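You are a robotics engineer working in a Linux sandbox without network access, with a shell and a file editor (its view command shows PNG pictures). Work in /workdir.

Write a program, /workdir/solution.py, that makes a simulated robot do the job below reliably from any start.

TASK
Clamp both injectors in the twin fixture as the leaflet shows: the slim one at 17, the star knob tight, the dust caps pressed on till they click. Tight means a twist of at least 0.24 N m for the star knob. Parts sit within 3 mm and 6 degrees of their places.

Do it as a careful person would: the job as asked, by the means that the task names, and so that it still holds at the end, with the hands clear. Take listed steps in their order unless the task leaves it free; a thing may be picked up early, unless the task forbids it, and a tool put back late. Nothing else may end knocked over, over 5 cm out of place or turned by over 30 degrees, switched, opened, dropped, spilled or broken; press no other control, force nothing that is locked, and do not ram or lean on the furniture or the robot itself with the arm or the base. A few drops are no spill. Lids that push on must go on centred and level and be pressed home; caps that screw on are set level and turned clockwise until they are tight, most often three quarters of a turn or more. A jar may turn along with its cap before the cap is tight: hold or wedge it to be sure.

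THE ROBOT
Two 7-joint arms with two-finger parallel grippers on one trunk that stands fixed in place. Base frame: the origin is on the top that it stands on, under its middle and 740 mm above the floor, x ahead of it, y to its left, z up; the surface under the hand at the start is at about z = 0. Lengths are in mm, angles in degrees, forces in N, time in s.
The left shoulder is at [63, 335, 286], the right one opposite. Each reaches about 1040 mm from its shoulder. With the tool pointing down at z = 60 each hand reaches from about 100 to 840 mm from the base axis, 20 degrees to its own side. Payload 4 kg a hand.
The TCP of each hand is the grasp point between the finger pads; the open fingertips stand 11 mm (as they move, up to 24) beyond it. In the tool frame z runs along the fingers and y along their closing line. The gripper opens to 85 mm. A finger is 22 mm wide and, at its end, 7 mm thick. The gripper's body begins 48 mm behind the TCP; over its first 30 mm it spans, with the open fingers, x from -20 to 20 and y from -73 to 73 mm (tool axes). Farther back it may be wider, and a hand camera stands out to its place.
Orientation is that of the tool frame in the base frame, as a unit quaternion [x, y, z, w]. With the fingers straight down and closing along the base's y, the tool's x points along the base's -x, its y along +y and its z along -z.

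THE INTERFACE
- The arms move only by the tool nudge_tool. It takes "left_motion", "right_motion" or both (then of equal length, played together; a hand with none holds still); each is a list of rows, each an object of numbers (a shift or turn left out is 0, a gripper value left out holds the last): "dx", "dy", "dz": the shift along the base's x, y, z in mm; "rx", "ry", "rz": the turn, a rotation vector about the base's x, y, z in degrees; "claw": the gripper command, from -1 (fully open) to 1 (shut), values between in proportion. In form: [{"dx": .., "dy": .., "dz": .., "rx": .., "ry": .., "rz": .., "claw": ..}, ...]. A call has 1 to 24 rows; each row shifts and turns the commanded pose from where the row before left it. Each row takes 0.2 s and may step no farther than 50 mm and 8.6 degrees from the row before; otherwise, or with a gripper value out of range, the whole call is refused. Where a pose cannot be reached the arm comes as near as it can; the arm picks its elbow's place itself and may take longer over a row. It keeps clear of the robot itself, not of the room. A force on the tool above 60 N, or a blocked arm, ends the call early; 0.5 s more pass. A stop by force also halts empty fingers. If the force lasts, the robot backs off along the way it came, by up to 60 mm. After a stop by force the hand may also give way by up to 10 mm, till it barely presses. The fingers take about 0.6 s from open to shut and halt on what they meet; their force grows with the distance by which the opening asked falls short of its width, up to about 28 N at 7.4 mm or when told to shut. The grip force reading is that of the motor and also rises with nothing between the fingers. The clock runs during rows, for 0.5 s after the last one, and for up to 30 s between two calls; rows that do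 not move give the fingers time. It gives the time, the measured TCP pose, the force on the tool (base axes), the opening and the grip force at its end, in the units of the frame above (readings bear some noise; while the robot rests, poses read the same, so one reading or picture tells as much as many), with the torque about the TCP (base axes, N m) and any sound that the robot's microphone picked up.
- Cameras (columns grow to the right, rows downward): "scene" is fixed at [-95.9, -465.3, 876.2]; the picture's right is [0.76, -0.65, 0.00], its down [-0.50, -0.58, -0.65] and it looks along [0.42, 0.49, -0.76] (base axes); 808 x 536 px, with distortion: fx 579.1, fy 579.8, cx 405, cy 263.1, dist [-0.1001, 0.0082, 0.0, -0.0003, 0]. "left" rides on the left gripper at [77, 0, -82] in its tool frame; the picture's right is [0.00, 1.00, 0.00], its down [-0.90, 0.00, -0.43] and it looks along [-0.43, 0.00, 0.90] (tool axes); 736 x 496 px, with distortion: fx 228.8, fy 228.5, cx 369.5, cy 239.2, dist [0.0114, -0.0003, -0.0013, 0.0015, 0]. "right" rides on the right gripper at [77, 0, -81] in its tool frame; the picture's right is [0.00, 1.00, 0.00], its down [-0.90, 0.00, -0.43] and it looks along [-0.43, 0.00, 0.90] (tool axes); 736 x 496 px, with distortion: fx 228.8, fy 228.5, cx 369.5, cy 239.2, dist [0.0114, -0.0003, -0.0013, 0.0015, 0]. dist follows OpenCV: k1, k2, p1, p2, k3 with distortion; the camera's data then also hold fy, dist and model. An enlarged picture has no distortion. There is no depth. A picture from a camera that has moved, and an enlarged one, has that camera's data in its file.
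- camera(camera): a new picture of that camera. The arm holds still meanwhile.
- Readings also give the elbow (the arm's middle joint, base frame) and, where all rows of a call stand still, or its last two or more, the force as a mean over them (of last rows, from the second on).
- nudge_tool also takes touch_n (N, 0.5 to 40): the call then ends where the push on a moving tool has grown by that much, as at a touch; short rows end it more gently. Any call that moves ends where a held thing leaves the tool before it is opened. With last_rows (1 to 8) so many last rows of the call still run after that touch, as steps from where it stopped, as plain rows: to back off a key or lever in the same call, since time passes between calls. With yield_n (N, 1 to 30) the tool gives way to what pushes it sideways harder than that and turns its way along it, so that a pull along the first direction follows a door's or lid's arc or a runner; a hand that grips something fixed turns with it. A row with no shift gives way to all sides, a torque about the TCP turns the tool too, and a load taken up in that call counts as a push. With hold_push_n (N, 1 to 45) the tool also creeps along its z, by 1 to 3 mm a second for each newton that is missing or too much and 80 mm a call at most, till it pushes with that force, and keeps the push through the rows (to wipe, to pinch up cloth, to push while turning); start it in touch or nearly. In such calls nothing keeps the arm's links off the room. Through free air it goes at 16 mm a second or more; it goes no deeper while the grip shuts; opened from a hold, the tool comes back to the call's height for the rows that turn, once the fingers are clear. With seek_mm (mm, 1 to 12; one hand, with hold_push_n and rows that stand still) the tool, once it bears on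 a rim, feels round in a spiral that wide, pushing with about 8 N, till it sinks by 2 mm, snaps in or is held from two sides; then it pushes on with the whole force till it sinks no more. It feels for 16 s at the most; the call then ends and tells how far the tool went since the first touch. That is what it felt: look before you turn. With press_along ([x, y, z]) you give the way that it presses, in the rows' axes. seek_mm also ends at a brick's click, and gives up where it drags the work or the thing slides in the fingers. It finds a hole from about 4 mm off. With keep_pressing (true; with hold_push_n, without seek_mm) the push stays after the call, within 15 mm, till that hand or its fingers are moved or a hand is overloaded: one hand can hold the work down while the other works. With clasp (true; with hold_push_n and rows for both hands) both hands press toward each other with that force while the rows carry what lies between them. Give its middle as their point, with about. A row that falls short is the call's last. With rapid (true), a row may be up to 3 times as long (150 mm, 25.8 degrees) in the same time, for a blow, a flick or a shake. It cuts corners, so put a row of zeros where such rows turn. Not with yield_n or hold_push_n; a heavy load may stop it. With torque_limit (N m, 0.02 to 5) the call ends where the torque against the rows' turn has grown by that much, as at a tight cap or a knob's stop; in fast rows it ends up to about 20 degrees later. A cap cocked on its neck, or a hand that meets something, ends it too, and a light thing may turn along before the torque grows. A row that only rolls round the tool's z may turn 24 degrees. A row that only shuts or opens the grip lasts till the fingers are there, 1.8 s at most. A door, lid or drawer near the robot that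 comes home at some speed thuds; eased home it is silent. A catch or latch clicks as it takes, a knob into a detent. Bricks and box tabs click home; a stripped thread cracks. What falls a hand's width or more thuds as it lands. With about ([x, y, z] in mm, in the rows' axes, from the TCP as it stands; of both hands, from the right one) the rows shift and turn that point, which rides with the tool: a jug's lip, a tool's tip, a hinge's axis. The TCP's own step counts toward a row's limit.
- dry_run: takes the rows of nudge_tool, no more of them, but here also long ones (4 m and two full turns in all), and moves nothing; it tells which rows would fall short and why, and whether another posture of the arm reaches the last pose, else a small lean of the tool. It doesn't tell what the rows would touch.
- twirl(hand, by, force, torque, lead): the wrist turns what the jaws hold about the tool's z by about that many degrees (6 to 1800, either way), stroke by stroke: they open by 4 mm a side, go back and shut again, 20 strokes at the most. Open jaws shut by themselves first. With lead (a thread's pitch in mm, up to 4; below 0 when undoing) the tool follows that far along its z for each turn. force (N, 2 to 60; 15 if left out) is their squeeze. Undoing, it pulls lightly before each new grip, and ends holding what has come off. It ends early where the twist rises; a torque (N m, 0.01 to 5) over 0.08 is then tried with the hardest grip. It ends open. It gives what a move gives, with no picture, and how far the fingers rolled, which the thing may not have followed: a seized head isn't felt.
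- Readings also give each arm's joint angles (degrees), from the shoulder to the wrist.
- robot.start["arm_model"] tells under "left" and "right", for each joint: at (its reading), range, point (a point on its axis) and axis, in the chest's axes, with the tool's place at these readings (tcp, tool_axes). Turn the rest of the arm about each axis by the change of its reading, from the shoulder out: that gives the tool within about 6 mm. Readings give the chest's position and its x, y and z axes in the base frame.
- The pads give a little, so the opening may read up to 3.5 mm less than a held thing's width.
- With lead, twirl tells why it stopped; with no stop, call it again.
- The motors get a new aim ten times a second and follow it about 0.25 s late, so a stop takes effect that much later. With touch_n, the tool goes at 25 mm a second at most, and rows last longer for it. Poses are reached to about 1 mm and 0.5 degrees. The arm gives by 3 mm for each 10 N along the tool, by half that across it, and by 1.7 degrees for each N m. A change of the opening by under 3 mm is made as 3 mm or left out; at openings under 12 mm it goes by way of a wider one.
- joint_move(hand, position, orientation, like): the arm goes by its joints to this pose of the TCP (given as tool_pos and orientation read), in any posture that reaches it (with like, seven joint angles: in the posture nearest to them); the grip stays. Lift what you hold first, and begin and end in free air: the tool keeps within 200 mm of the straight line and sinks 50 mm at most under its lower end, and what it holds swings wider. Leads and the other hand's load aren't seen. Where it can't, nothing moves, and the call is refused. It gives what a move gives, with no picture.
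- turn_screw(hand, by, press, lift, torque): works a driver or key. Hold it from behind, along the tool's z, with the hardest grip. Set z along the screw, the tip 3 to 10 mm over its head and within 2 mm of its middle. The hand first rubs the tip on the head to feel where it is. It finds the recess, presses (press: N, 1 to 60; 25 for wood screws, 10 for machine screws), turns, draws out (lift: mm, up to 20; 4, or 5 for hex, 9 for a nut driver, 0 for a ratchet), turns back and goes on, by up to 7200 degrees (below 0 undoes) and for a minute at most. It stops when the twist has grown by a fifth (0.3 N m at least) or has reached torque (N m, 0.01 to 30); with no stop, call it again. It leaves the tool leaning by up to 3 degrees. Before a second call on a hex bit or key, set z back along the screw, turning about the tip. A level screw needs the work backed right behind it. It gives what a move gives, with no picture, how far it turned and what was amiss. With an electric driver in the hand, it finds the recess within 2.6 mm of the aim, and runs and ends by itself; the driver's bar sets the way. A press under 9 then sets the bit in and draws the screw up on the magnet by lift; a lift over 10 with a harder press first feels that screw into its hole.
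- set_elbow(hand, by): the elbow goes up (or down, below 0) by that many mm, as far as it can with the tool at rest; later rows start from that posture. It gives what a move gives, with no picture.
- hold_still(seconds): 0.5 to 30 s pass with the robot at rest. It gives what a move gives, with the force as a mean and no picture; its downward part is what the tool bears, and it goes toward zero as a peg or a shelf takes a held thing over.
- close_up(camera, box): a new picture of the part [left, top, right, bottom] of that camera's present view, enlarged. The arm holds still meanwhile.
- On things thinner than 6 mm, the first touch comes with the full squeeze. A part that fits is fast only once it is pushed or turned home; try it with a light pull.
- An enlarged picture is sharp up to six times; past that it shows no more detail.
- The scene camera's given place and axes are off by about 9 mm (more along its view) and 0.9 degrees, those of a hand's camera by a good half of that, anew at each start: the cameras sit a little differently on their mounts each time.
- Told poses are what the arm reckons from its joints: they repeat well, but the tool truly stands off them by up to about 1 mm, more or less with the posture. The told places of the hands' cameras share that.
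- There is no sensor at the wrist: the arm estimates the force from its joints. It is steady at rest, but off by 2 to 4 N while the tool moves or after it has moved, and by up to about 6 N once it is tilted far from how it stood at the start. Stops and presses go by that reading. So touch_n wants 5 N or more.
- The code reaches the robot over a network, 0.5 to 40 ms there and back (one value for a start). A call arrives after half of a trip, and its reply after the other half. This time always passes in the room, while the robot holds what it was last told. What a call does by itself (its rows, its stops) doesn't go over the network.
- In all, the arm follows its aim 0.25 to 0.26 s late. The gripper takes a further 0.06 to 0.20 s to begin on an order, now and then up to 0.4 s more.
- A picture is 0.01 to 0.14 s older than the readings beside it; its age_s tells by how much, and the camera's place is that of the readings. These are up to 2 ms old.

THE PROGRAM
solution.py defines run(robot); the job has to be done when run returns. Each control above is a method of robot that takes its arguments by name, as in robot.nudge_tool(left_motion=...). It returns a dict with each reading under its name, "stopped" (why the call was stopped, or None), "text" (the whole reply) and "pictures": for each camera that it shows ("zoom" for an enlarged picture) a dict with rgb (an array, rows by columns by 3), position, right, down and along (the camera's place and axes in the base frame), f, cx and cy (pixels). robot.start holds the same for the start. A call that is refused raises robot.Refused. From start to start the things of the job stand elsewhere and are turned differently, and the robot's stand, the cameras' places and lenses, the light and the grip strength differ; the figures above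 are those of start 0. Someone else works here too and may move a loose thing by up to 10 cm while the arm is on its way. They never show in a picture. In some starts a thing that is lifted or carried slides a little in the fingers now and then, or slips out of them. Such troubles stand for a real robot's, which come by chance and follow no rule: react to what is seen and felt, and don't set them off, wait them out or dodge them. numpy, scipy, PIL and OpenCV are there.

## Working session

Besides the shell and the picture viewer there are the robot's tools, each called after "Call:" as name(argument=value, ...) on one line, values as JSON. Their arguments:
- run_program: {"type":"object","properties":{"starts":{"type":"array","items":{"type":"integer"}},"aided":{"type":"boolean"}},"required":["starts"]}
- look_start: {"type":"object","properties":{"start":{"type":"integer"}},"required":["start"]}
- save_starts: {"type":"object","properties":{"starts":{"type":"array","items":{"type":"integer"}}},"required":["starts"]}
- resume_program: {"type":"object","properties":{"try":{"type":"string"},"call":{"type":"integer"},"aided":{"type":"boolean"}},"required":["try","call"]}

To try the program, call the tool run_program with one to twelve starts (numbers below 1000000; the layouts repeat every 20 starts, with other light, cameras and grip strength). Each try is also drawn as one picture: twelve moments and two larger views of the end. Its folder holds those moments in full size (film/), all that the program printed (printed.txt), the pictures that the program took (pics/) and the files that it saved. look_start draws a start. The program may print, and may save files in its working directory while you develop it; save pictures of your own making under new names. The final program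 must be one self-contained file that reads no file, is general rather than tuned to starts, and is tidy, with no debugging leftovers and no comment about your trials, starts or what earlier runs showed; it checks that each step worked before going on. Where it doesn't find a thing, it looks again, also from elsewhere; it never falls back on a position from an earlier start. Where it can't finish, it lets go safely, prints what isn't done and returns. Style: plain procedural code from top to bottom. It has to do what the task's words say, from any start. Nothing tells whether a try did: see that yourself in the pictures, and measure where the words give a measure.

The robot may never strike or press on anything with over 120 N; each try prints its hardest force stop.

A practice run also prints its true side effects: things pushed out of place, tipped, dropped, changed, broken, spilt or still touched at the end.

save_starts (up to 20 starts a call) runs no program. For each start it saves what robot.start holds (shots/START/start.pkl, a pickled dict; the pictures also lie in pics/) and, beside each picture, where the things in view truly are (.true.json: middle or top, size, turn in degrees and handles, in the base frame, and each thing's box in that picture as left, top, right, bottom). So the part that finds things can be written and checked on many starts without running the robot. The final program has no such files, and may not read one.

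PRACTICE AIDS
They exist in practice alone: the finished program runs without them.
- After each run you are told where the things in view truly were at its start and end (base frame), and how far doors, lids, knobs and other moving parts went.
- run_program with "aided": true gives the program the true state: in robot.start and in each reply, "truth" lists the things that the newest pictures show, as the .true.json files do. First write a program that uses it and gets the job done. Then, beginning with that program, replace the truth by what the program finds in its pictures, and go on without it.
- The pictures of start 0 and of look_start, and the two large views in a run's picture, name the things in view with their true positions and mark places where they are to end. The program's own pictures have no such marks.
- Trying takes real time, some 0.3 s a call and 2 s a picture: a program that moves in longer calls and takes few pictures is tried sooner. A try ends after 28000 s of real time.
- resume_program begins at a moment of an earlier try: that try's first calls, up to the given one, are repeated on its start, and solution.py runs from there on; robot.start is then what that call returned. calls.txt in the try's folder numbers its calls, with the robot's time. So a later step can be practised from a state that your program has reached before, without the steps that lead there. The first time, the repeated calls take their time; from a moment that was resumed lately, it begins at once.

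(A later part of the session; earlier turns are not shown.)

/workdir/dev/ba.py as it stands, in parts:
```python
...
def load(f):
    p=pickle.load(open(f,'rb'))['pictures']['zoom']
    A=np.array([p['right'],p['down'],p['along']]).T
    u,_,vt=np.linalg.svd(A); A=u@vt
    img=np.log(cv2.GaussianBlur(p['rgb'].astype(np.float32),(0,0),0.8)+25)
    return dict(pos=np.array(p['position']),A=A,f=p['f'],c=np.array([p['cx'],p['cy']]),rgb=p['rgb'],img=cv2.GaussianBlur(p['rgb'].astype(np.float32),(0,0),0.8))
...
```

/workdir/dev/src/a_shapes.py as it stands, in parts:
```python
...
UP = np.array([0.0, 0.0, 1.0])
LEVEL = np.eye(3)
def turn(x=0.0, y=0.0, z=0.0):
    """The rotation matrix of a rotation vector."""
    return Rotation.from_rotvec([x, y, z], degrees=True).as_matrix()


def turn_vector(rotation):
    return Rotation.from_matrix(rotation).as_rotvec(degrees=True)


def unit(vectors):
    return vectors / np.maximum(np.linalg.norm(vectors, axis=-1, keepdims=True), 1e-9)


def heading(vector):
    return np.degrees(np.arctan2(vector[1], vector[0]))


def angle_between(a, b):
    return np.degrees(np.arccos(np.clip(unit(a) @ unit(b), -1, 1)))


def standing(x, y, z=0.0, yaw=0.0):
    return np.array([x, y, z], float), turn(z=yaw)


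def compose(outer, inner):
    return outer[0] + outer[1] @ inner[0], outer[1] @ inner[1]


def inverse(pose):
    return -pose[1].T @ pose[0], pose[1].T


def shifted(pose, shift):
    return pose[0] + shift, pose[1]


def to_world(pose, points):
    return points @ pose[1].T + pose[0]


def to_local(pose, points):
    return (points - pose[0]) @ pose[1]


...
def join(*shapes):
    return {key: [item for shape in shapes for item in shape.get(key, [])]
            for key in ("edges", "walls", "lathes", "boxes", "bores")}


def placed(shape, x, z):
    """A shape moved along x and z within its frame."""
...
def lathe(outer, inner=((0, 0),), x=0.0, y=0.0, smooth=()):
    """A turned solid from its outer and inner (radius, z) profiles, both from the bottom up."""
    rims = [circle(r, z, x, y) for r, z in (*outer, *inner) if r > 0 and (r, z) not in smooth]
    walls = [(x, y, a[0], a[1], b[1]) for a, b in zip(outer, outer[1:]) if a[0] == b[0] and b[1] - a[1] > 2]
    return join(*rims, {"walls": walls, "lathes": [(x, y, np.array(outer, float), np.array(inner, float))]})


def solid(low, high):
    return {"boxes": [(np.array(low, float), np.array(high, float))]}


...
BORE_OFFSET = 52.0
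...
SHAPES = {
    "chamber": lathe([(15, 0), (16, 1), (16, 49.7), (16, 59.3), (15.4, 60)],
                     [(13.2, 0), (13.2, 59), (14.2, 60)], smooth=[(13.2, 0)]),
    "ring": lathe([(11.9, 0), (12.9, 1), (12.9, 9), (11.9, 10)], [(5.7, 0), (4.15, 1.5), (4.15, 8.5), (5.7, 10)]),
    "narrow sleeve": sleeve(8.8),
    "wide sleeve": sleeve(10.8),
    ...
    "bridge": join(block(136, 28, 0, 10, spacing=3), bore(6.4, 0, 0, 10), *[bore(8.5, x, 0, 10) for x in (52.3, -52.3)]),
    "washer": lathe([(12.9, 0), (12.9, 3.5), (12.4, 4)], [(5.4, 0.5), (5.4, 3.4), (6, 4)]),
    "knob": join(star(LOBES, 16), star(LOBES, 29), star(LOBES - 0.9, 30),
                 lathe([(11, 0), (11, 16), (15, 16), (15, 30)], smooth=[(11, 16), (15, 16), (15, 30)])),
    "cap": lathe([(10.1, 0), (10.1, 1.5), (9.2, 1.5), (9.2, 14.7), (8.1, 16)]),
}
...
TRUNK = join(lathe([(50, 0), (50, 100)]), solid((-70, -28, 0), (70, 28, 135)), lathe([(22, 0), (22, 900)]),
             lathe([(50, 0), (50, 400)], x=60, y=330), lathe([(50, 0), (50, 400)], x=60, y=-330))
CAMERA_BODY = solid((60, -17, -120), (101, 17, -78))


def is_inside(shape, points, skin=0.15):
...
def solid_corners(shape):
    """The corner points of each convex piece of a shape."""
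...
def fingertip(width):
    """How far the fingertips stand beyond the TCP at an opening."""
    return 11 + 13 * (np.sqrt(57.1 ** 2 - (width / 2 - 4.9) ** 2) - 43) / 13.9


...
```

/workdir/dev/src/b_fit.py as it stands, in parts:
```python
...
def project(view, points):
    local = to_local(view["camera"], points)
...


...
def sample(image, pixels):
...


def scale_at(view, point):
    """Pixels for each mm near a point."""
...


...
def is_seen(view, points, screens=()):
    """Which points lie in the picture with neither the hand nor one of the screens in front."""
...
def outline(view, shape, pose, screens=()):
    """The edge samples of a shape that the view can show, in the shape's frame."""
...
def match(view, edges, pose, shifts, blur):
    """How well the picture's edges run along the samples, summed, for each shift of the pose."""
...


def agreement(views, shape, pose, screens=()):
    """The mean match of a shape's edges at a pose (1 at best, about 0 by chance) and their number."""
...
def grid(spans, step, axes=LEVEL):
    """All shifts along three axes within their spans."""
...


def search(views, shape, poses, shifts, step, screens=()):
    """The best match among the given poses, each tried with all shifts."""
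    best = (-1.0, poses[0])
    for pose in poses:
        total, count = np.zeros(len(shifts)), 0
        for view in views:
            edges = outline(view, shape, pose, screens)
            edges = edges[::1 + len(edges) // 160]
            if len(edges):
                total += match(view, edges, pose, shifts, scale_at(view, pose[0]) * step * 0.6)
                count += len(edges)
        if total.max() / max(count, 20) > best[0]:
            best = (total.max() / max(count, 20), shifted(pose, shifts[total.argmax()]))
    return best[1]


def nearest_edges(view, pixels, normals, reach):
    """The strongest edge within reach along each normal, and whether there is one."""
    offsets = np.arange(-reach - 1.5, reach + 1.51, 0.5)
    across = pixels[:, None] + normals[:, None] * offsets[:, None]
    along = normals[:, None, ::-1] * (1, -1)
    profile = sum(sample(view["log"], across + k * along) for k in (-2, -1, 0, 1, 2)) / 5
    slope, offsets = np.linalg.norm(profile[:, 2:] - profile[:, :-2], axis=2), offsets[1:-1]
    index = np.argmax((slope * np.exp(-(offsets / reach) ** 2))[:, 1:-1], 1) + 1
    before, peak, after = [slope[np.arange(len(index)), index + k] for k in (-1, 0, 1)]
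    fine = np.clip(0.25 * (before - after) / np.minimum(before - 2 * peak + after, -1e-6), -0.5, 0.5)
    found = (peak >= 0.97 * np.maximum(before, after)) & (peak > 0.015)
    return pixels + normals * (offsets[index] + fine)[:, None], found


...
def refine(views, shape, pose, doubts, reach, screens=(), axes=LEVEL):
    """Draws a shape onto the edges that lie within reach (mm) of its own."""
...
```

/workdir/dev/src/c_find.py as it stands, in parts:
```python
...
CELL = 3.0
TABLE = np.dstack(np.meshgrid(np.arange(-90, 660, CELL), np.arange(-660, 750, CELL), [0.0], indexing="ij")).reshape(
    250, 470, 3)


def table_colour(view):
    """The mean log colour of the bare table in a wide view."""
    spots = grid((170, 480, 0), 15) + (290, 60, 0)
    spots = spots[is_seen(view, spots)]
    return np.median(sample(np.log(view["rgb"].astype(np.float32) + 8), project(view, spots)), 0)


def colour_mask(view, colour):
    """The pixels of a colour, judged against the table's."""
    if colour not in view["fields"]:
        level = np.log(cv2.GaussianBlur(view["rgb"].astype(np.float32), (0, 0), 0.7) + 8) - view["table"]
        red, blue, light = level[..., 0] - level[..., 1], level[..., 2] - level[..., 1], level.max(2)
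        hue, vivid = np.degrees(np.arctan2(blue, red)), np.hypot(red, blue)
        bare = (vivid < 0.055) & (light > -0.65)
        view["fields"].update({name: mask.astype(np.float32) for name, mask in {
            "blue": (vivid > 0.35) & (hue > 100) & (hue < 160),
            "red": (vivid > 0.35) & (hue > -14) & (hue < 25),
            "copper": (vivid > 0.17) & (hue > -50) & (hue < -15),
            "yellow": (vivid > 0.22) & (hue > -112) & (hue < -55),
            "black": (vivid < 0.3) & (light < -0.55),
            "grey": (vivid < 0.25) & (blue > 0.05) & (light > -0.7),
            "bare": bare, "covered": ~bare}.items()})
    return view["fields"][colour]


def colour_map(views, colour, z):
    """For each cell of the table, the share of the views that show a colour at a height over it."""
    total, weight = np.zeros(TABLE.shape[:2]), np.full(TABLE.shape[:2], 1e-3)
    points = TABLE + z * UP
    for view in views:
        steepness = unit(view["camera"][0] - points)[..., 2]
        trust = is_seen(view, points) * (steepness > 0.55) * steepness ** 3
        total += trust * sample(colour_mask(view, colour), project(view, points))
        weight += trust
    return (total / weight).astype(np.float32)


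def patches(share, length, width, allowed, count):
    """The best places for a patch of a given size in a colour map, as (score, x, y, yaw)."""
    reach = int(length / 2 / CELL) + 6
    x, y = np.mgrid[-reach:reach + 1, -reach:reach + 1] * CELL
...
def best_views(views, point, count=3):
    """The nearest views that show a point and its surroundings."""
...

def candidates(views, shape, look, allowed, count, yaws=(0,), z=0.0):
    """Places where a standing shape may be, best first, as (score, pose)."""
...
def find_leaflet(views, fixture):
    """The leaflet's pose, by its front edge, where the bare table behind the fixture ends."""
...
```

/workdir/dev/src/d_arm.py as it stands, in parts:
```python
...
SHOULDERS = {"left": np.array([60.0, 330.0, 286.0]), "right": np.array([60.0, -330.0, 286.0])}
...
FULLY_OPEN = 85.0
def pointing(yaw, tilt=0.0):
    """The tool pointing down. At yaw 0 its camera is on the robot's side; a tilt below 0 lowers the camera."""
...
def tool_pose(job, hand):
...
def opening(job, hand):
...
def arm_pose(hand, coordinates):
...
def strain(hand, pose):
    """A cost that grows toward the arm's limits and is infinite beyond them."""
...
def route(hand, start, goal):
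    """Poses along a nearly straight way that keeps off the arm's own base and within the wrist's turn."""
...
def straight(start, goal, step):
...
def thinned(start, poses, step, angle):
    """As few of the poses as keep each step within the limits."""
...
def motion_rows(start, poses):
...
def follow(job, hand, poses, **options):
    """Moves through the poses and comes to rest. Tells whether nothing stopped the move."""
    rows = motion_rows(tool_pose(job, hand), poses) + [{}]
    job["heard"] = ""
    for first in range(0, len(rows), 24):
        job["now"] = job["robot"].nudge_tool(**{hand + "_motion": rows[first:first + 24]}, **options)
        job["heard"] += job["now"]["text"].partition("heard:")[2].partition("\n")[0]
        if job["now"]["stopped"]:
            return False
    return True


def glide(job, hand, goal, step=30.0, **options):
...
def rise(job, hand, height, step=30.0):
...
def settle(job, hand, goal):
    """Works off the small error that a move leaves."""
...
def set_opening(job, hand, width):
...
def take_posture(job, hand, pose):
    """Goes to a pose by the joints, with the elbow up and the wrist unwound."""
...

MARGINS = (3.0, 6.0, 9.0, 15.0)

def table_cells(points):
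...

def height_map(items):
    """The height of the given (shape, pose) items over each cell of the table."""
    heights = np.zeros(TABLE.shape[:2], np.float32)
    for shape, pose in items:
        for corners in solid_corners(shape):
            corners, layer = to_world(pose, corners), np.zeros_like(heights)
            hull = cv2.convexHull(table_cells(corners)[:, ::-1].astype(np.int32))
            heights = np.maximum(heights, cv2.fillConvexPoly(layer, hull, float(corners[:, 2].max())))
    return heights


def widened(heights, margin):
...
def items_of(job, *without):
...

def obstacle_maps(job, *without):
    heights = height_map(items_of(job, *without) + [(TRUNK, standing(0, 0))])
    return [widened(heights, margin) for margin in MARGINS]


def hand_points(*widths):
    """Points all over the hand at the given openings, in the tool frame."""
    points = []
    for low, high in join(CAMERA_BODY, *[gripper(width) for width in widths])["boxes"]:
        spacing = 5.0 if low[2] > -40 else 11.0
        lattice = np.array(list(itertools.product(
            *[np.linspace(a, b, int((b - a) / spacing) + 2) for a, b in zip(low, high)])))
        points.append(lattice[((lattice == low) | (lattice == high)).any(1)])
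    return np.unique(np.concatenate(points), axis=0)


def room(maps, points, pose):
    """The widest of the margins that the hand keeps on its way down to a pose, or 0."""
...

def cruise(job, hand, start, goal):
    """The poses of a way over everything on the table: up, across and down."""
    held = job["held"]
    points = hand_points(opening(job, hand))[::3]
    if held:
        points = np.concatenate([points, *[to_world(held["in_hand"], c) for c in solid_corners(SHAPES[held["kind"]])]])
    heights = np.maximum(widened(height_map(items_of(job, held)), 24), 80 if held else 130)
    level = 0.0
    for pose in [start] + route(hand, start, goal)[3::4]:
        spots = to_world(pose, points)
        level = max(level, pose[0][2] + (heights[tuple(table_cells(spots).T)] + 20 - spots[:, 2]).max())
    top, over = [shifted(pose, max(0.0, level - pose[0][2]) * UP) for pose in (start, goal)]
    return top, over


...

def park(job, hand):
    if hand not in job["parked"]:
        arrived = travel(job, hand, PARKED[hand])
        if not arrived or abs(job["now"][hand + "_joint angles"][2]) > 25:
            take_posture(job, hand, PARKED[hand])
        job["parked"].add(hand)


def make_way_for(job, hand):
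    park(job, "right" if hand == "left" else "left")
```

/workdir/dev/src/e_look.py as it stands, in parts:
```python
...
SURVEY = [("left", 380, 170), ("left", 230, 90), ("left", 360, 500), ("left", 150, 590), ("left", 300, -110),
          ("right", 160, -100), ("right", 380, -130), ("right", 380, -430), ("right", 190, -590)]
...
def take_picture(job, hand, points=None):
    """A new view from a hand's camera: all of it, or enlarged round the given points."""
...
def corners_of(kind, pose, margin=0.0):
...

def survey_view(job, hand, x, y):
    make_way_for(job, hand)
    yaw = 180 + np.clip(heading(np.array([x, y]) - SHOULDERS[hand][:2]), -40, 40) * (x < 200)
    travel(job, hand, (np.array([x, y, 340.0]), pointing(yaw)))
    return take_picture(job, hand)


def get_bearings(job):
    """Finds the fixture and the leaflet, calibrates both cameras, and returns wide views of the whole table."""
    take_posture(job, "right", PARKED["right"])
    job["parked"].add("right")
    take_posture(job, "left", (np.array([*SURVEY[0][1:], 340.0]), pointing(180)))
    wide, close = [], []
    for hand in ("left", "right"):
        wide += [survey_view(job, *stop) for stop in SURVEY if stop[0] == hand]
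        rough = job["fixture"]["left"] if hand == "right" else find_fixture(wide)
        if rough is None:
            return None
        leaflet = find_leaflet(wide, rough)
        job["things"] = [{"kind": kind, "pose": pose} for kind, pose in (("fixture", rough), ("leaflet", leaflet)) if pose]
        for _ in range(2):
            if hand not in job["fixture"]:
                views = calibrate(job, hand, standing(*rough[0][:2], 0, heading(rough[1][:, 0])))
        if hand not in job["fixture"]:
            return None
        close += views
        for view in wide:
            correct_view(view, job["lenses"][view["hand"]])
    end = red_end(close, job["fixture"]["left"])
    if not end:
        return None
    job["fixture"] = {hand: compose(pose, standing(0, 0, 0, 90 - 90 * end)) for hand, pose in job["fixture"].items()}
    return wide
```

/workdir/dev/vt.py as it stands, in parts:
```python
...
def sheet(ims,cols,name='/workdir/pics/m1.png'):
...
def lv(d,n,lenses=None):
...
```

View /workdir/pics/m1.png

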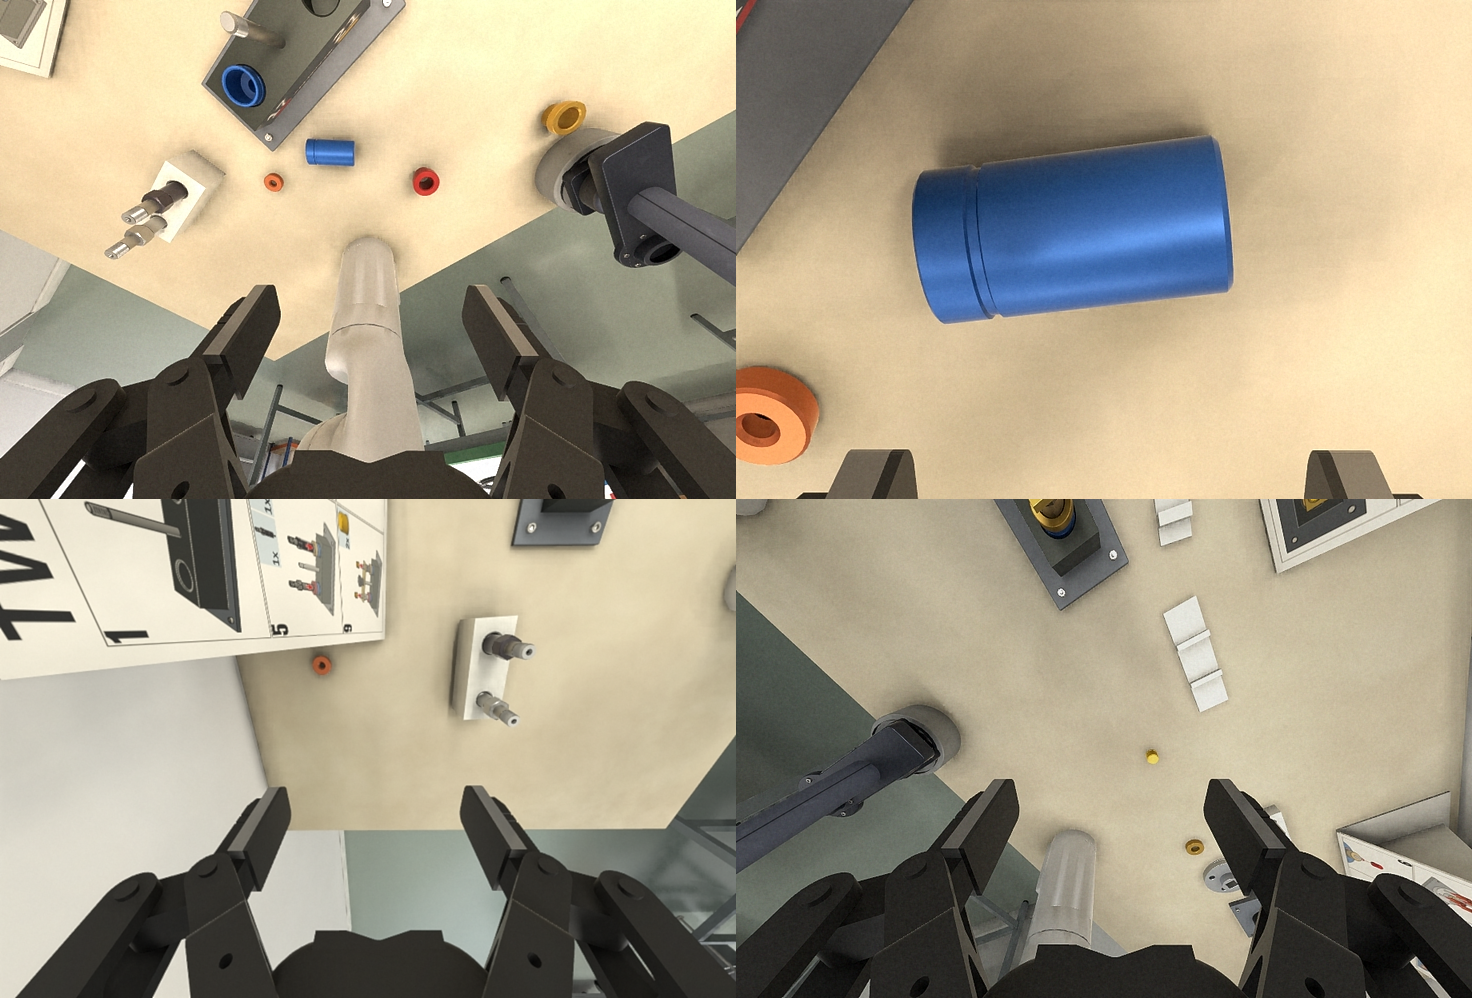

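```bash
cd /workdir && cat > /tmp/t.py <<'E'
exec(open('/workdir/dev/vt.py').read())
TABLE = np.dstack(np.meshgrid(np.arange(-120, 840, CELL), np.arange(-810, 870, CELL), [0.0], indexing="ij")).reshape(320, 560, 3)
ims=[]
for d in sorted(glob.glob('/workdir/runs/017_*'))[:9]:
    job=pickle.load(open(d+'/state_c49.pkl','rb'))[0] if glob.glob(d+'/state_c49.pkl') else pickle.load(open(sorted(glob.glob(d+'/state_c[45]?.pkl'))[0],'rb'))[0]
    ns=eval(open(d+'/log.txt').read().split('bearings ')[1].split(']')[0]+']')
    V=[lv(d,n,job['lenses']) for n in ns]
    c=colour_map(V,'covered',0); b=colour_map(V,'bare',0)
    im=(np.dstack([c,b,c])*200).astype(np.uint8)
    H=height_map(items_of(job)); 
    cs,_=cv2.findContours((H>0).astype(np.uint8),0,1); cv2.drawContours(im,cs,-1,(255,255,255),1)
    L=[t for t in job['things'] if t['kind']=='leaflet'][0]['pose']
    far=[(TABLE[np.flatnonzero(b[:,j]>.5).max(),j,0]) for j in range(200,500,40) if (b[:,j]>.5).any()]
    print(d[-2:],L[0],round(heading(L[1][:,0])),'back',corners_of('leaflet',L)[:,0].max().round(),far)
    ims.append(im[::-1,::-1])
sheet(ims,3)
E
python3 /tmp/t.py
```

```text
43 [507.  66.   0.] -82 back 726.0 [np.float64(666.0), np.float64(528.0), np.float64(594.0), np.float64(495.0), np.float64(597.0), np.float64(615.0), np.float64(603.0)]
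44 [513. 225.   0.] -87 back 717.0 [np.float64(654.0), np.float64(618.0), np.float64(513.0), np.float64(513.0), np.float64(510.0), np.float64(531.0), np.float64(579.0), np.float64(600.0)]
45 [522.  -9.   0.] -92 back 720.0 [np.float64(516.0), np.float64(612.0), np.float64(522.0), np.float64(525.0), np.float64(612.0), np.float64(624.0), np.float64(612.0)]
46 [534. 147.   0.] -90 back 727.0 [np.float64(642.0), np.float64(603.0), np.float64(534.0), np.float64(534.0), np.float64(534.0), np.float64(588.0), np.float64(600.0), np.float64(600.0)]
47 [528.  81.   0.] -92 back 726.0 [np.float64(636.0), np.float64(612.0), np.float64(618.0), np.float64(528.0), np.float64(531.0), np.float64(618.0), np.float64(618.0), np.float64(621.0)]
48 [483.  45.   0.] -90 back 676.0 [np.float64(657.0), np.float64(561.0), np.float64(483.0), np.float64(483.0), np.float64(564.0), np.float64(624.0), np.float64(618.0)]
49 [ 468. -105.    0.] -90 back 661.0 [np.float64(651.0), np.float64(468.0), np.float64(468.0), np.float64(603.0), np.float64(612.0), np.float64(606.0), np.float64(606.0)]
50 [477.  39.   0.] -88 back 675.0 [np.float64(651.0), np.float64(477.0), np.float64(474.0), np.float64(474.0), np.float64(627.0), np.float64(636.0), np.float64(615.0)]
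51 [534. 195.   0.] -90 back 727.0 [np.float64(672.0), np.float64(615.0), np.float64(534.0), np.float64(534.0), np.float64(534.0), np.float64(573.0), np.float64(609.0), np.float64(612.0)]
```

View /workdir/pics/m1.png

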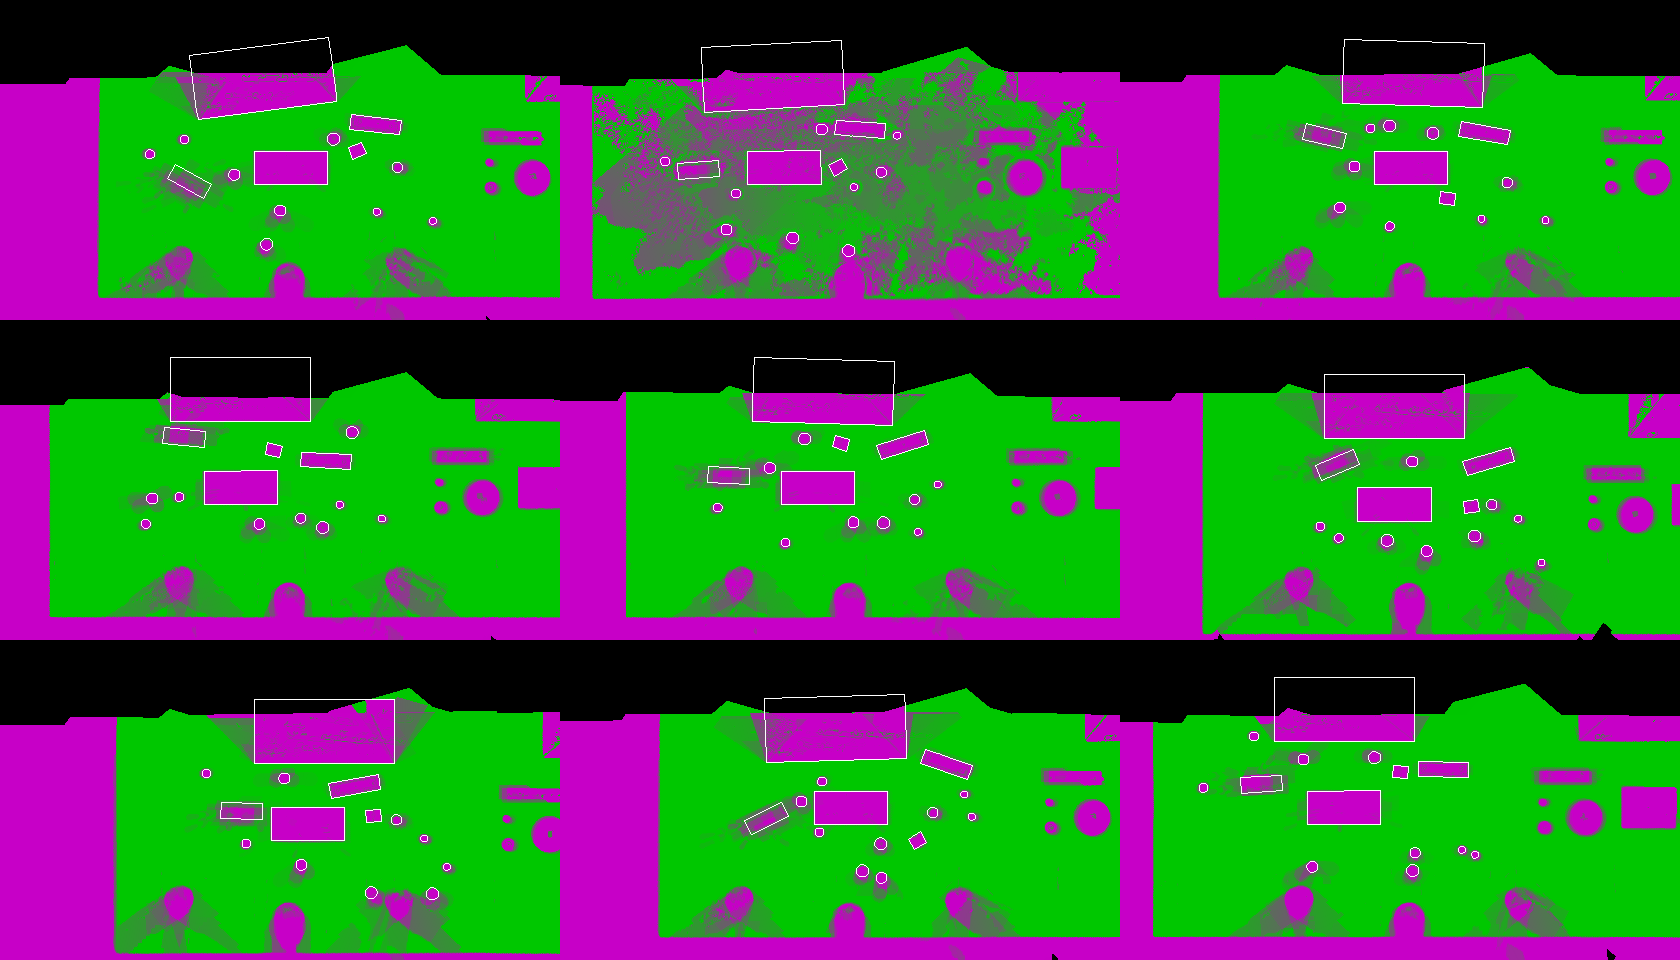

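```bash
cd /workdir && cat > /tmp/t.py <<'E'
exec(open('/workdir/dev/vt.py').read())
for r,n in (('017_start44',1),('017_start44',13),('017_start44',34),('017_start46',1),('017_start51',1)):
    v=lv('/workdir/runs/'+r,n); spots=grid((220,480,0),6)+(290,60,0) if n<30 else grid((40,40,0),1)+(234,242,0); spots=spots[is_seen(v,spots)]
    c=sample(cv2.GaussianBlur(v['rgb'].astype(np.float32),(0,0),.7),project(v,spots)); L=np.log(c+8); d=L-v['table']
    ok=np.hypot(d[:,0]-d[:,1],d[:,2]-d[:,1])<.2; c=c[ok]; d=d[ok]
    print(r,n,(np.exp(v['table'])-8).round())
    for lo in range(80,250,25):
        m=(c[:,1]>=lo)&(c[:,1]<lo+25)
        if m.sum()>30: print('  ',lo,m.sum(),np.median(c[m],0).round(),np.round([np.median(d[m,0]-d[m,1]),np.median(d[m,2]-d[m,1]),np.std(d[m,0]-d[m,1])],3).tolist())
E
python3 /tmp/t.py
```

```text
017_start44 1 [253. 236. 190.]
   80 258 [97. 92. 77.] [-0.028999999165534973, 0.05000000074505806, 0.029999999329447746]
   105 216 [126. 119. 108.] [-0.023000000044703484, 0.12700000405311584, 0.029999999329447746]
   130 206 [157. 144. 123.] [0.02199999988079071, 0.04899999871850014, 0.03700000047683716]
   155 312 [190. 169. 137.] [0.04600000008940697, -0.0, 0.02199999988079071]
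   180 1327 [224. 198. 158.] [0.052000001072883606, -0.006000000052154064, 0.014000000432133675]
   205 2773 [246. 218. 174.] [0.04899999871850014, -0.003000000026077032, 0.013000000268220901]
   230 5706 [254. 252. 201.] [-0.057999998331069946, 0.0010000000474974513, 0.027000000700354576]
017_start44 13 [255. 243. 200.]
   80 177 [101.  96.  86.] [-0.01600000075995922, 0.11900000274181366, 0.028999999165534973]
   105 194 [121. 115. 104.] [-0.007000000216066837, 0.13099999725818634, 0.04399999976158142]
   130 275 [161. 147. 123.] [0.04800000041723251, 0.010999999940395355, 0.020999999716877937]
   155 810 [188. 171. 141.] [0.05400000140070915, -0.0010000000474974513, 0.014999999664723873]
   180 3591 [216. 195. 160.] [0.0560000017285347, -0.003000000026077032, 0.008999999612569809]
   205 5070 [237. 214. 176.] [0.04899999871850014, -0.0020000000949949026, 0.00800000037997961]
   230 80 [250. 241. 209.] [-0.026000000536441803, 0.008999999612569809, 0.020999999716877937]
017_start44 34 [253. 236. 190.]
   80 241 [105.  93.  75.] [0.05000000074505806, 0.004999999888241291, 0.017999999225139618]
   105 501 [136. 119.  95.] [0.05299999937415123, -0.0020000000949949026, 0.009999999776482582]
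   130 770 [162. 143. 113.] [0.05400000140070915, -0.004999999888241291, 0.008999999612569809]
   155 979 [192. 171. 136.] [0.04500000178813934, -0.008999999612569809, 0.009999999776482582]
   180 1079 [209. 186. 149.] [0.041999999433755875, -0.0010000000474974513, 0.004999999888241291]
017_start46 1 [180. 170. 144.]
   80 334 [92. 92. 85.] [-0.05700000002980232, 0.08399999886751175, 0.03400000184774399]
   105 304 [126. 120. 106.] [-0.008999999612569809, 0.028999999165534973, 0.03400000184774399]
   130 1627 [158. 148. 125.] [0.006000000052154064, -0.0, 0.013000000268220901]
   155 4083 [177. 167. 142.] [0.003000000026077032, 0.003000000026077032, 0.009999999776482582]
   180 4018 [201. 190. 161.] [-0.004000000189989805, 0.003000000026077032, 0.00800000037997961]
017_start51 1 [220. 207. 173.]
   80 248 [90. 91. 79.] [-0.07800000160932541, 0.05999999865889549, 0.04100000113248825]
   105 241 [118. 117. 107.] [-0.035999998450279236, 0.09399999678134918, 0.03799999877810478]
   130 339 [152. 145. 123.] [-0.008999999612569809, 0.027000000700354576, 0.024000000208616257]
   155 1004 [184. 172. 143.] [0.007000000216066837, -0.010999999940395355, 0.013000000268220901]
   180 3187 [211. 197. 165.] [0.004999999888241291, 0.0010000000474974513, 0.009999999776482582]
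   205 5409 [232. 217. 181.] [0.0020000000949949026, -0.0010000000474974513, 0.006000000052154064]
   230 145 [245. 231. 194.] [-0.0020000000949949026, 0.004000000189989805, 0.020999999716877937]
```

```bash
cd /workdir && cp -r dev/src dev/src_v1 && python3 - <<'E'
p='/workdir/dev/src/a_shapes.py'; s=open(p).read()
s=s.replace('''lathe([(15, 0), (16, 1), (16, 49.7), (16, 59.3), (15.4, 60)],
                     [(13.2, 0), (13.2, 59), (14.2, 60)], smooth=[(13.2, 0)]),''','''lathe([(15, 0), (16, 1), (16, 47.5), (15, 47.5), (15, 49.7), (16, 49.7), (16, 59.3), (15.4, 60)],
                     [(4.5, 0), (4.5, 29), (13.2, 29), (13.2, 59), (14.2, 60)]),''')
s=s.replace('''"washer": lathe([(12.9, 0), (12.9, 3.5), (12.4, 4)], [(5.4, 0.5), (5.4, 3.4), (6, 4)]),''','''"washer": lathe([(13, 0), (13, 3.5), (12.55, 4)], [(5.45, 0.5), (5.45, 3.4), (6.05, 4)]),''')
s=s.replace('''(15, 16), (15, 30)], smooth=[(11, 16), (15, 16), (15, 30)])),''','''(15, 16), (15, 30)], [(5.5, 0), (5.5, 14), (0, 14)],
                       smooth=[(11, 16), (15, 16), (15, 30), (5.5, 14)])),''')
s=s.replace('''(9.2, 14.7), (8.1, 16)]),''','''(9.2, 14.7), (8.1, 16)], [(7.2, 0), (7.2, 14), (0, 14)]),''')
s=s.replace('''CAMERA_BODY = solid((60, -17, -120), (101, 17, -78))
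''','''CAMERA_BODY = solid((60, -17, -120), (101, 17, -78))
WALL = solid((0, -900, 0), (300, 900, 900))
''')
s=s.replace('''def to_world(pose, points):''','''def lean_of(pose, yaw=None):
    """How far a pose's z axis leans from upright: in all, or with a sign toward a yaw."""
    if yaw is None:
        return angle_between(pose[1][:, 2], UP)
    return np.degrees(np.arctan2(pose[1][:, 2] @ turn(z=yaw)[:, 0], pose[1][2, 2]))


def to_world(pose, points):''')
open(p,'w').write(s)

p='/workdir/dev/src/c_find.py'; s=open(p).read()
s=s.replace('''TABLE = np.dstack(np.meshgrid(np.arange(-90, 660, CELL), np.arange(-660, 750, CELL), [0.0], indexing="ij")).reshape(
    250, 470, 3)
''','''TABLE = np.stack(np.meshgrid(np.arange(-90, 750, CELL), np.arange(-750, 750, CELL), 0.0, indexing="ij"), -1)[:, :, 0]
''')
a=s.index('def table_colour'); b=s.index('def colour_map')
s=s[:a]+'''def table_colour(view):
    """The log colour of the bare table in a wide view, with its tint taken from where no channel is clipped."""
    spots = grid((170, 480, 0), 10) + (290, 60, 0)
    colours = sample(view["rgb"].astype(np.float32), project(view, spots[is_seen(view, spots)]))
    green = np.log(colours[:, 1:2] + 8)
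    tints = np.log(colours + 8) - green
    plain = (colours.max(1) < 248) & (abs(tints[:, 2] - np.median(tints[:, 2])) < 0.03)
    return np.median(green) + np.median(tints[plain] if plain.sum() > 20 else tints, 0)


def colour_mask(view, colour):
    """The pixels of a colour, judged against the table's."""
    if colour not in view["fields"]:
        smooth = cv2.GaussianBlur(view["rgb"].astype(np.float32), (0, 0), 0.7)
        level = np.log(smooth + 8) - view["table"]
        red, blue, light = level[..., 0] - level[..., 1], level[..., 2] - level[..., 1], level.max(2)
        red = np.where(smooth[..., 0] > 248, np.maximum(red, 0), red)
        hue, vivid = np.degrees(np.arctan2(blue, red)), np.hypot(red, blue)
        bare = (vivid < 0.055) & (light > -0.65)
        view["fields"].update({name: mask.astype(np.float32) for name, mask in {
            "blue": (vivid > 0.35) & (hue > 100) & (hue < 160),
            "red": (vivid > 0.35) & (hue > -14) & (hue < 25),
            "copper": (vivid > 0.17) & (hue > -50) & (hue < -15),
            "yellow": (vivid > 0.22) & (hue > -112) & (hue < -55),
            "black": (vivid < 0.3) & (light < -0.55),
            "grey": (vivid < 0.25) & (blue > 0.05) & (light > -0.7),
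            "bare": bare, "covered": ~bare}.items()})
    return view["fields"][colour]


def unexplained(view, colour, items):
    """The pixels of a colour that belong neither to the hand nor to one of the (shape, pose) items."""
    rows, columns = view["rgb"].shape[:2]
    known = np.isfinite(view["depth"]).astype(np.uint8).repeat(4, 0).repeat(4, 1)[2:rows + 2, 2:columns + 2].copy()
    for shape, pose in items:
        for corners in solid_corners(shape):
            corners = to_world(pose, corners)
            if to_local(view["camera"], corners)[:, 2].max() > 0:
                pixels = np.clip(project(view, corners), -20000, 20000).astype(np.int32)
                cv2.fillConvexPoly(known, cv2.convexHull(pixels), 1)
    return colour_mask(view, colour) * (cv2.dilate(known, np.ones((5, 5))) == 0)


'''+s[b:]
open(p,'w').write(s)

p='/workdir/dev/src/b_fit.py'; s=open(p).read()
a=s.index('def search('); b=s.index('def nearest_edges')
s=s[:a]+'''def best_shift(views, shape, pose, shifts, step, screens=()):
    """The best match among the shifts of a pose, as (score, pose)."""
    total, count = np.zeros(len(shifts)), 0
    for view in views:
        edges = outline(view, shape, pose, screens)
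        edges = edges[::1 + len(edges) // 160]
        if len(edges):
            total += match(view, edges, pose, shifts, scale_at(view, pose[0]) * step * 0.6)
            count += len(edges)
    return total.max() / max(count, 20), shifted(pose, shifts[total.argmax()] * (count > 0))


def best_of(entries):
    return max(entries, key=lambda entry: entry[0])


def search(views, shape, poses, shifts, step, screens=()):
    """The best match among the given poses, each tried with all shifts."""
    return best_of([best_shift(views, shape, pose, shifts, step, screens) for pose in poses])[1]


'''+s[b:]
open(p,'w').write(s)

p='/workdir/dev/src/d_arm.py'; s=open(p).read()
s=s.replace("MARGINS = (3.0, 6.0, 9.0, 15.0)","MARGINS = (1.0, 3.0, 6.0, 9.0, 15.0)\nROBOT = (TRUNK, standing(0, 0))")
s=s.replace('''def height_map(items):''','''def height_at(heights, points):
    cells = table_cells(points)
    return heights[cells[..., 0], cells[..., 1]]


def height_map(items):''')
a=s.index('def obstacle_maps'); b=s.index('def hand_points')
s=s[:a]+'''def obstacle_maps(job, *without):
    """The heights of all that a hand must keep off, widened by each of the margins."""
    heights = np.maximum(height_map(items_of(job, *without) + [ROBOT, (WALL, job["wall"])]), job["clutter"])
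    return [widened(heights, margin) for margin in MARGINS]


'''+s[b:]
a=s.index('def cruise'); b=s.index('def park(')
s=s[:a]+'''def way_across(job, hand, start, goal):
    """The poses of a way from over the start to over the goal that clears everything on the table."""
    held, points = job["held"], hand_points(opening(job, hand))[::3]
    if held:
        corners = np.concatenate(solid_corners(SHAPES[held["kind"]]))[::3]
        points = np.concatenate([points, to_world(held["in_hand"], corners)])
    heights = np.maximum(height_map(items_of(job, held)), job["clutter"])
    heights = np.maximum(widened(heights, 24), 35 if held else 110) + (35 if held and "injector" in held["kind"] else 22)
    corners = [start] + route(hand, start, goal)
    poses = [start] + [pose for a, b in zip(corners, corners[1:]) for pose in straight(a, b, 10)]
    levels = np.array([pose[0][2] + (height_at(heights, spots) - spots[:, 2]).max()
                       for pose in poses for spots in [to_world(pose, points)]])
    levels[[0, -1]] = np.maximum(levels[[0, -1]], (start[0][2], goal[0][2]))
    places = np.array([pose[0][:2] for pose in poses])
    apart = np.linalg.norm(places[:, None] - places, axis=2)
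    levels = (levels - np.maximum(apart - 20, 0)).max(1)
    levels = np.minimum(np.maximum.accumulate(levels), np.maximum.accumulate(levels[::-1])[::-1])
    return [(np.r_[place, level], pose[1]) for place, level, pose in zip(places, levels, poses)]


def travel(job, hand, goal):
    """Goes up, across and down to a pose. Tells whether it got there."""
    start = tool_pose(job, hand)
    way = way_across(job, hand, start, goal)
    across = thinned(way[0], [pose for a, b in zip(way, way[1:]) for pose in straight(a, b, 15)], 45, 8.3)
    poses = straight(start, way[0], 35) + way[:1] + across + way[-1:] + straight(way[-1], goal, 30)
    job["parked"].discard(hand)
    if not follow(job, hand, poses):
        return False
    error = compose(inverse(goal), tool_pose(job, hand))
    return np.linalg.norm(error[0]) < 6 and np.linalg.norm(turn_vector(error[1])) < 4


def can_visit(job, hand, goals):
    """Asks the robot whether the hand can travel to each of the poses in turn."""
    start, poses = tool_pose(job, hand), []
    for goal in goals:
        way = way_across(job, hand, poses[-1] if poses else start, goal)
        poses += [way[int(index)] for index in np.linspace(0, len(way) - 1, 10)] + [goal]
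    try:
        return "fall short" not in job["robot"].dry_run(**{hand + "_motion": motion_rows(start, poses)})["text"]
    except job["robot"].Refused:
        return False


'''+s[b:]
open(p,'w').write(s)

p='/workdir/dev/src/e_look.py'; s=open(p).read()
s=s.replace('''        leaflet = find_leaflet(wide, rough)
        job["things"] = [{"kind": kind, "pose": pose} for kind, pose in (("fixture", rough), ("leaflet", leaflet)) if pose]
''','''        note_furniture(job, wide, rough)
''')
s=s.replace('''def get_bearings(job):''','''def note_furniture(job, views, fixture):
    """Starts the list of known things with the fixture and the leaflet. The wall is behind the leaflet."""
    job["things"] = [{"kind": "fixture", "pose": fixture}]
    leaflet = find_leaflet(views, fixture)
    if leaflet:
        job["things"].append({"kind": "leaflet", "pose": leaflet})
        job["wall"] = standing(corners_of("leaflet", leaflet)[:, 0].max(), 0)


def get_bearings(job):''')
open(p,'w').write(s)
E
cat > dev/src/f_parts.py <<'E'
# ---------------------------------------------------------------- the parts
# width, length: across the grip and along the axis. grip: where on the axis the pads take an upright part, middle:
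# any other. mouth: the foot's height where it first meets the fixture. seat: its height when home. rim: a face that
# the fingertips meet before that. host: what it goes onto. tilt: how far the tool may tilt there. leans: how it can
# rest on a level top. look: the colour, height, length and width of its patch in a wide view.

SLEEVE = {"width": 34.8, "length": 32, "grip": 24, "middle": 26, "mouth": 74, "seat": 54, "host": "chamber",
          "tilt": 24, "leans": (0, 77, 90, 180)}
INJECTOR = {"width": 13.7, "length": 120, "grip": 101, "middle": 103, "mouth": 86, "seat": 35, "tilt": 62,
            "leans": (88,), "look": ("covered", 10, 120, 20)}
PARTS = {
    "chamber": {"width": 32.0, "length": 60, "grip": 48, "middle": 30, "mouth": 58, "seat": 14, "rim": 58,
                "host": "fixture", "tilt": 24, "leans": (0, 90, 180), "look": ("blue", 30, 32, 32)},
    "ring": {"width": 25.7, "length": 10, "grip": 14, "middle": 8, "mouth": 74, "seat": 43, "rim": 74,
             "host": "chamber", "tilt": 3, "leans": (0, 90), "look": ("copper", 7, 26, 26)},
    "narrow sleeve": dict(SLEEVE, look=("red", 22, 35, 35)),
    "wide sleeve": dict(SLEEVE, look=("yellow", 22, 35, 35)),
    "slim injector": dict(INJECTOR, host="narrow sleeve"),
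    "thick injector": dict(INJECTOR, host="wide sleeve"),
    "bridge": {"width": 28.0, "length": 10, "grip": 7, "middle": 7, "mouth": 155, "seat": 123,
               "host": "fixture", "tilt": 12, "leans": (0,), "look": ("yellow", 21, 136, 28)},
    "washer": {"width": 25.2, "length": 4, "grip": 6, "middle": 5, "mouth": 150, "seat": 133, "rim": 133,
               "host": "fixture", "tilt": 3, "leans": (0,), "look": ("covered", 2, 26, 26)},
    "knob": {"width": 34.1, "length": 30, "grip": 23, "middle": 23, "mouth": 150, "seat": 137,
             "host": "fixture", "tilt": 3, "leans": (0, 70, 90, 180), "look": ("black", 24, 36, 36)},
    "cap": {"width": 18.6, "length": 16, "grip": 14, "middle": 11, "mouth": 155, "seat": 141,
            "host": "injector", "tilt": 18, "leans": (0, 92, 180), "look": ("yellow", 10, 19, 19)},
}
REVERSIBLE = ("ring", "bridge", "washer")
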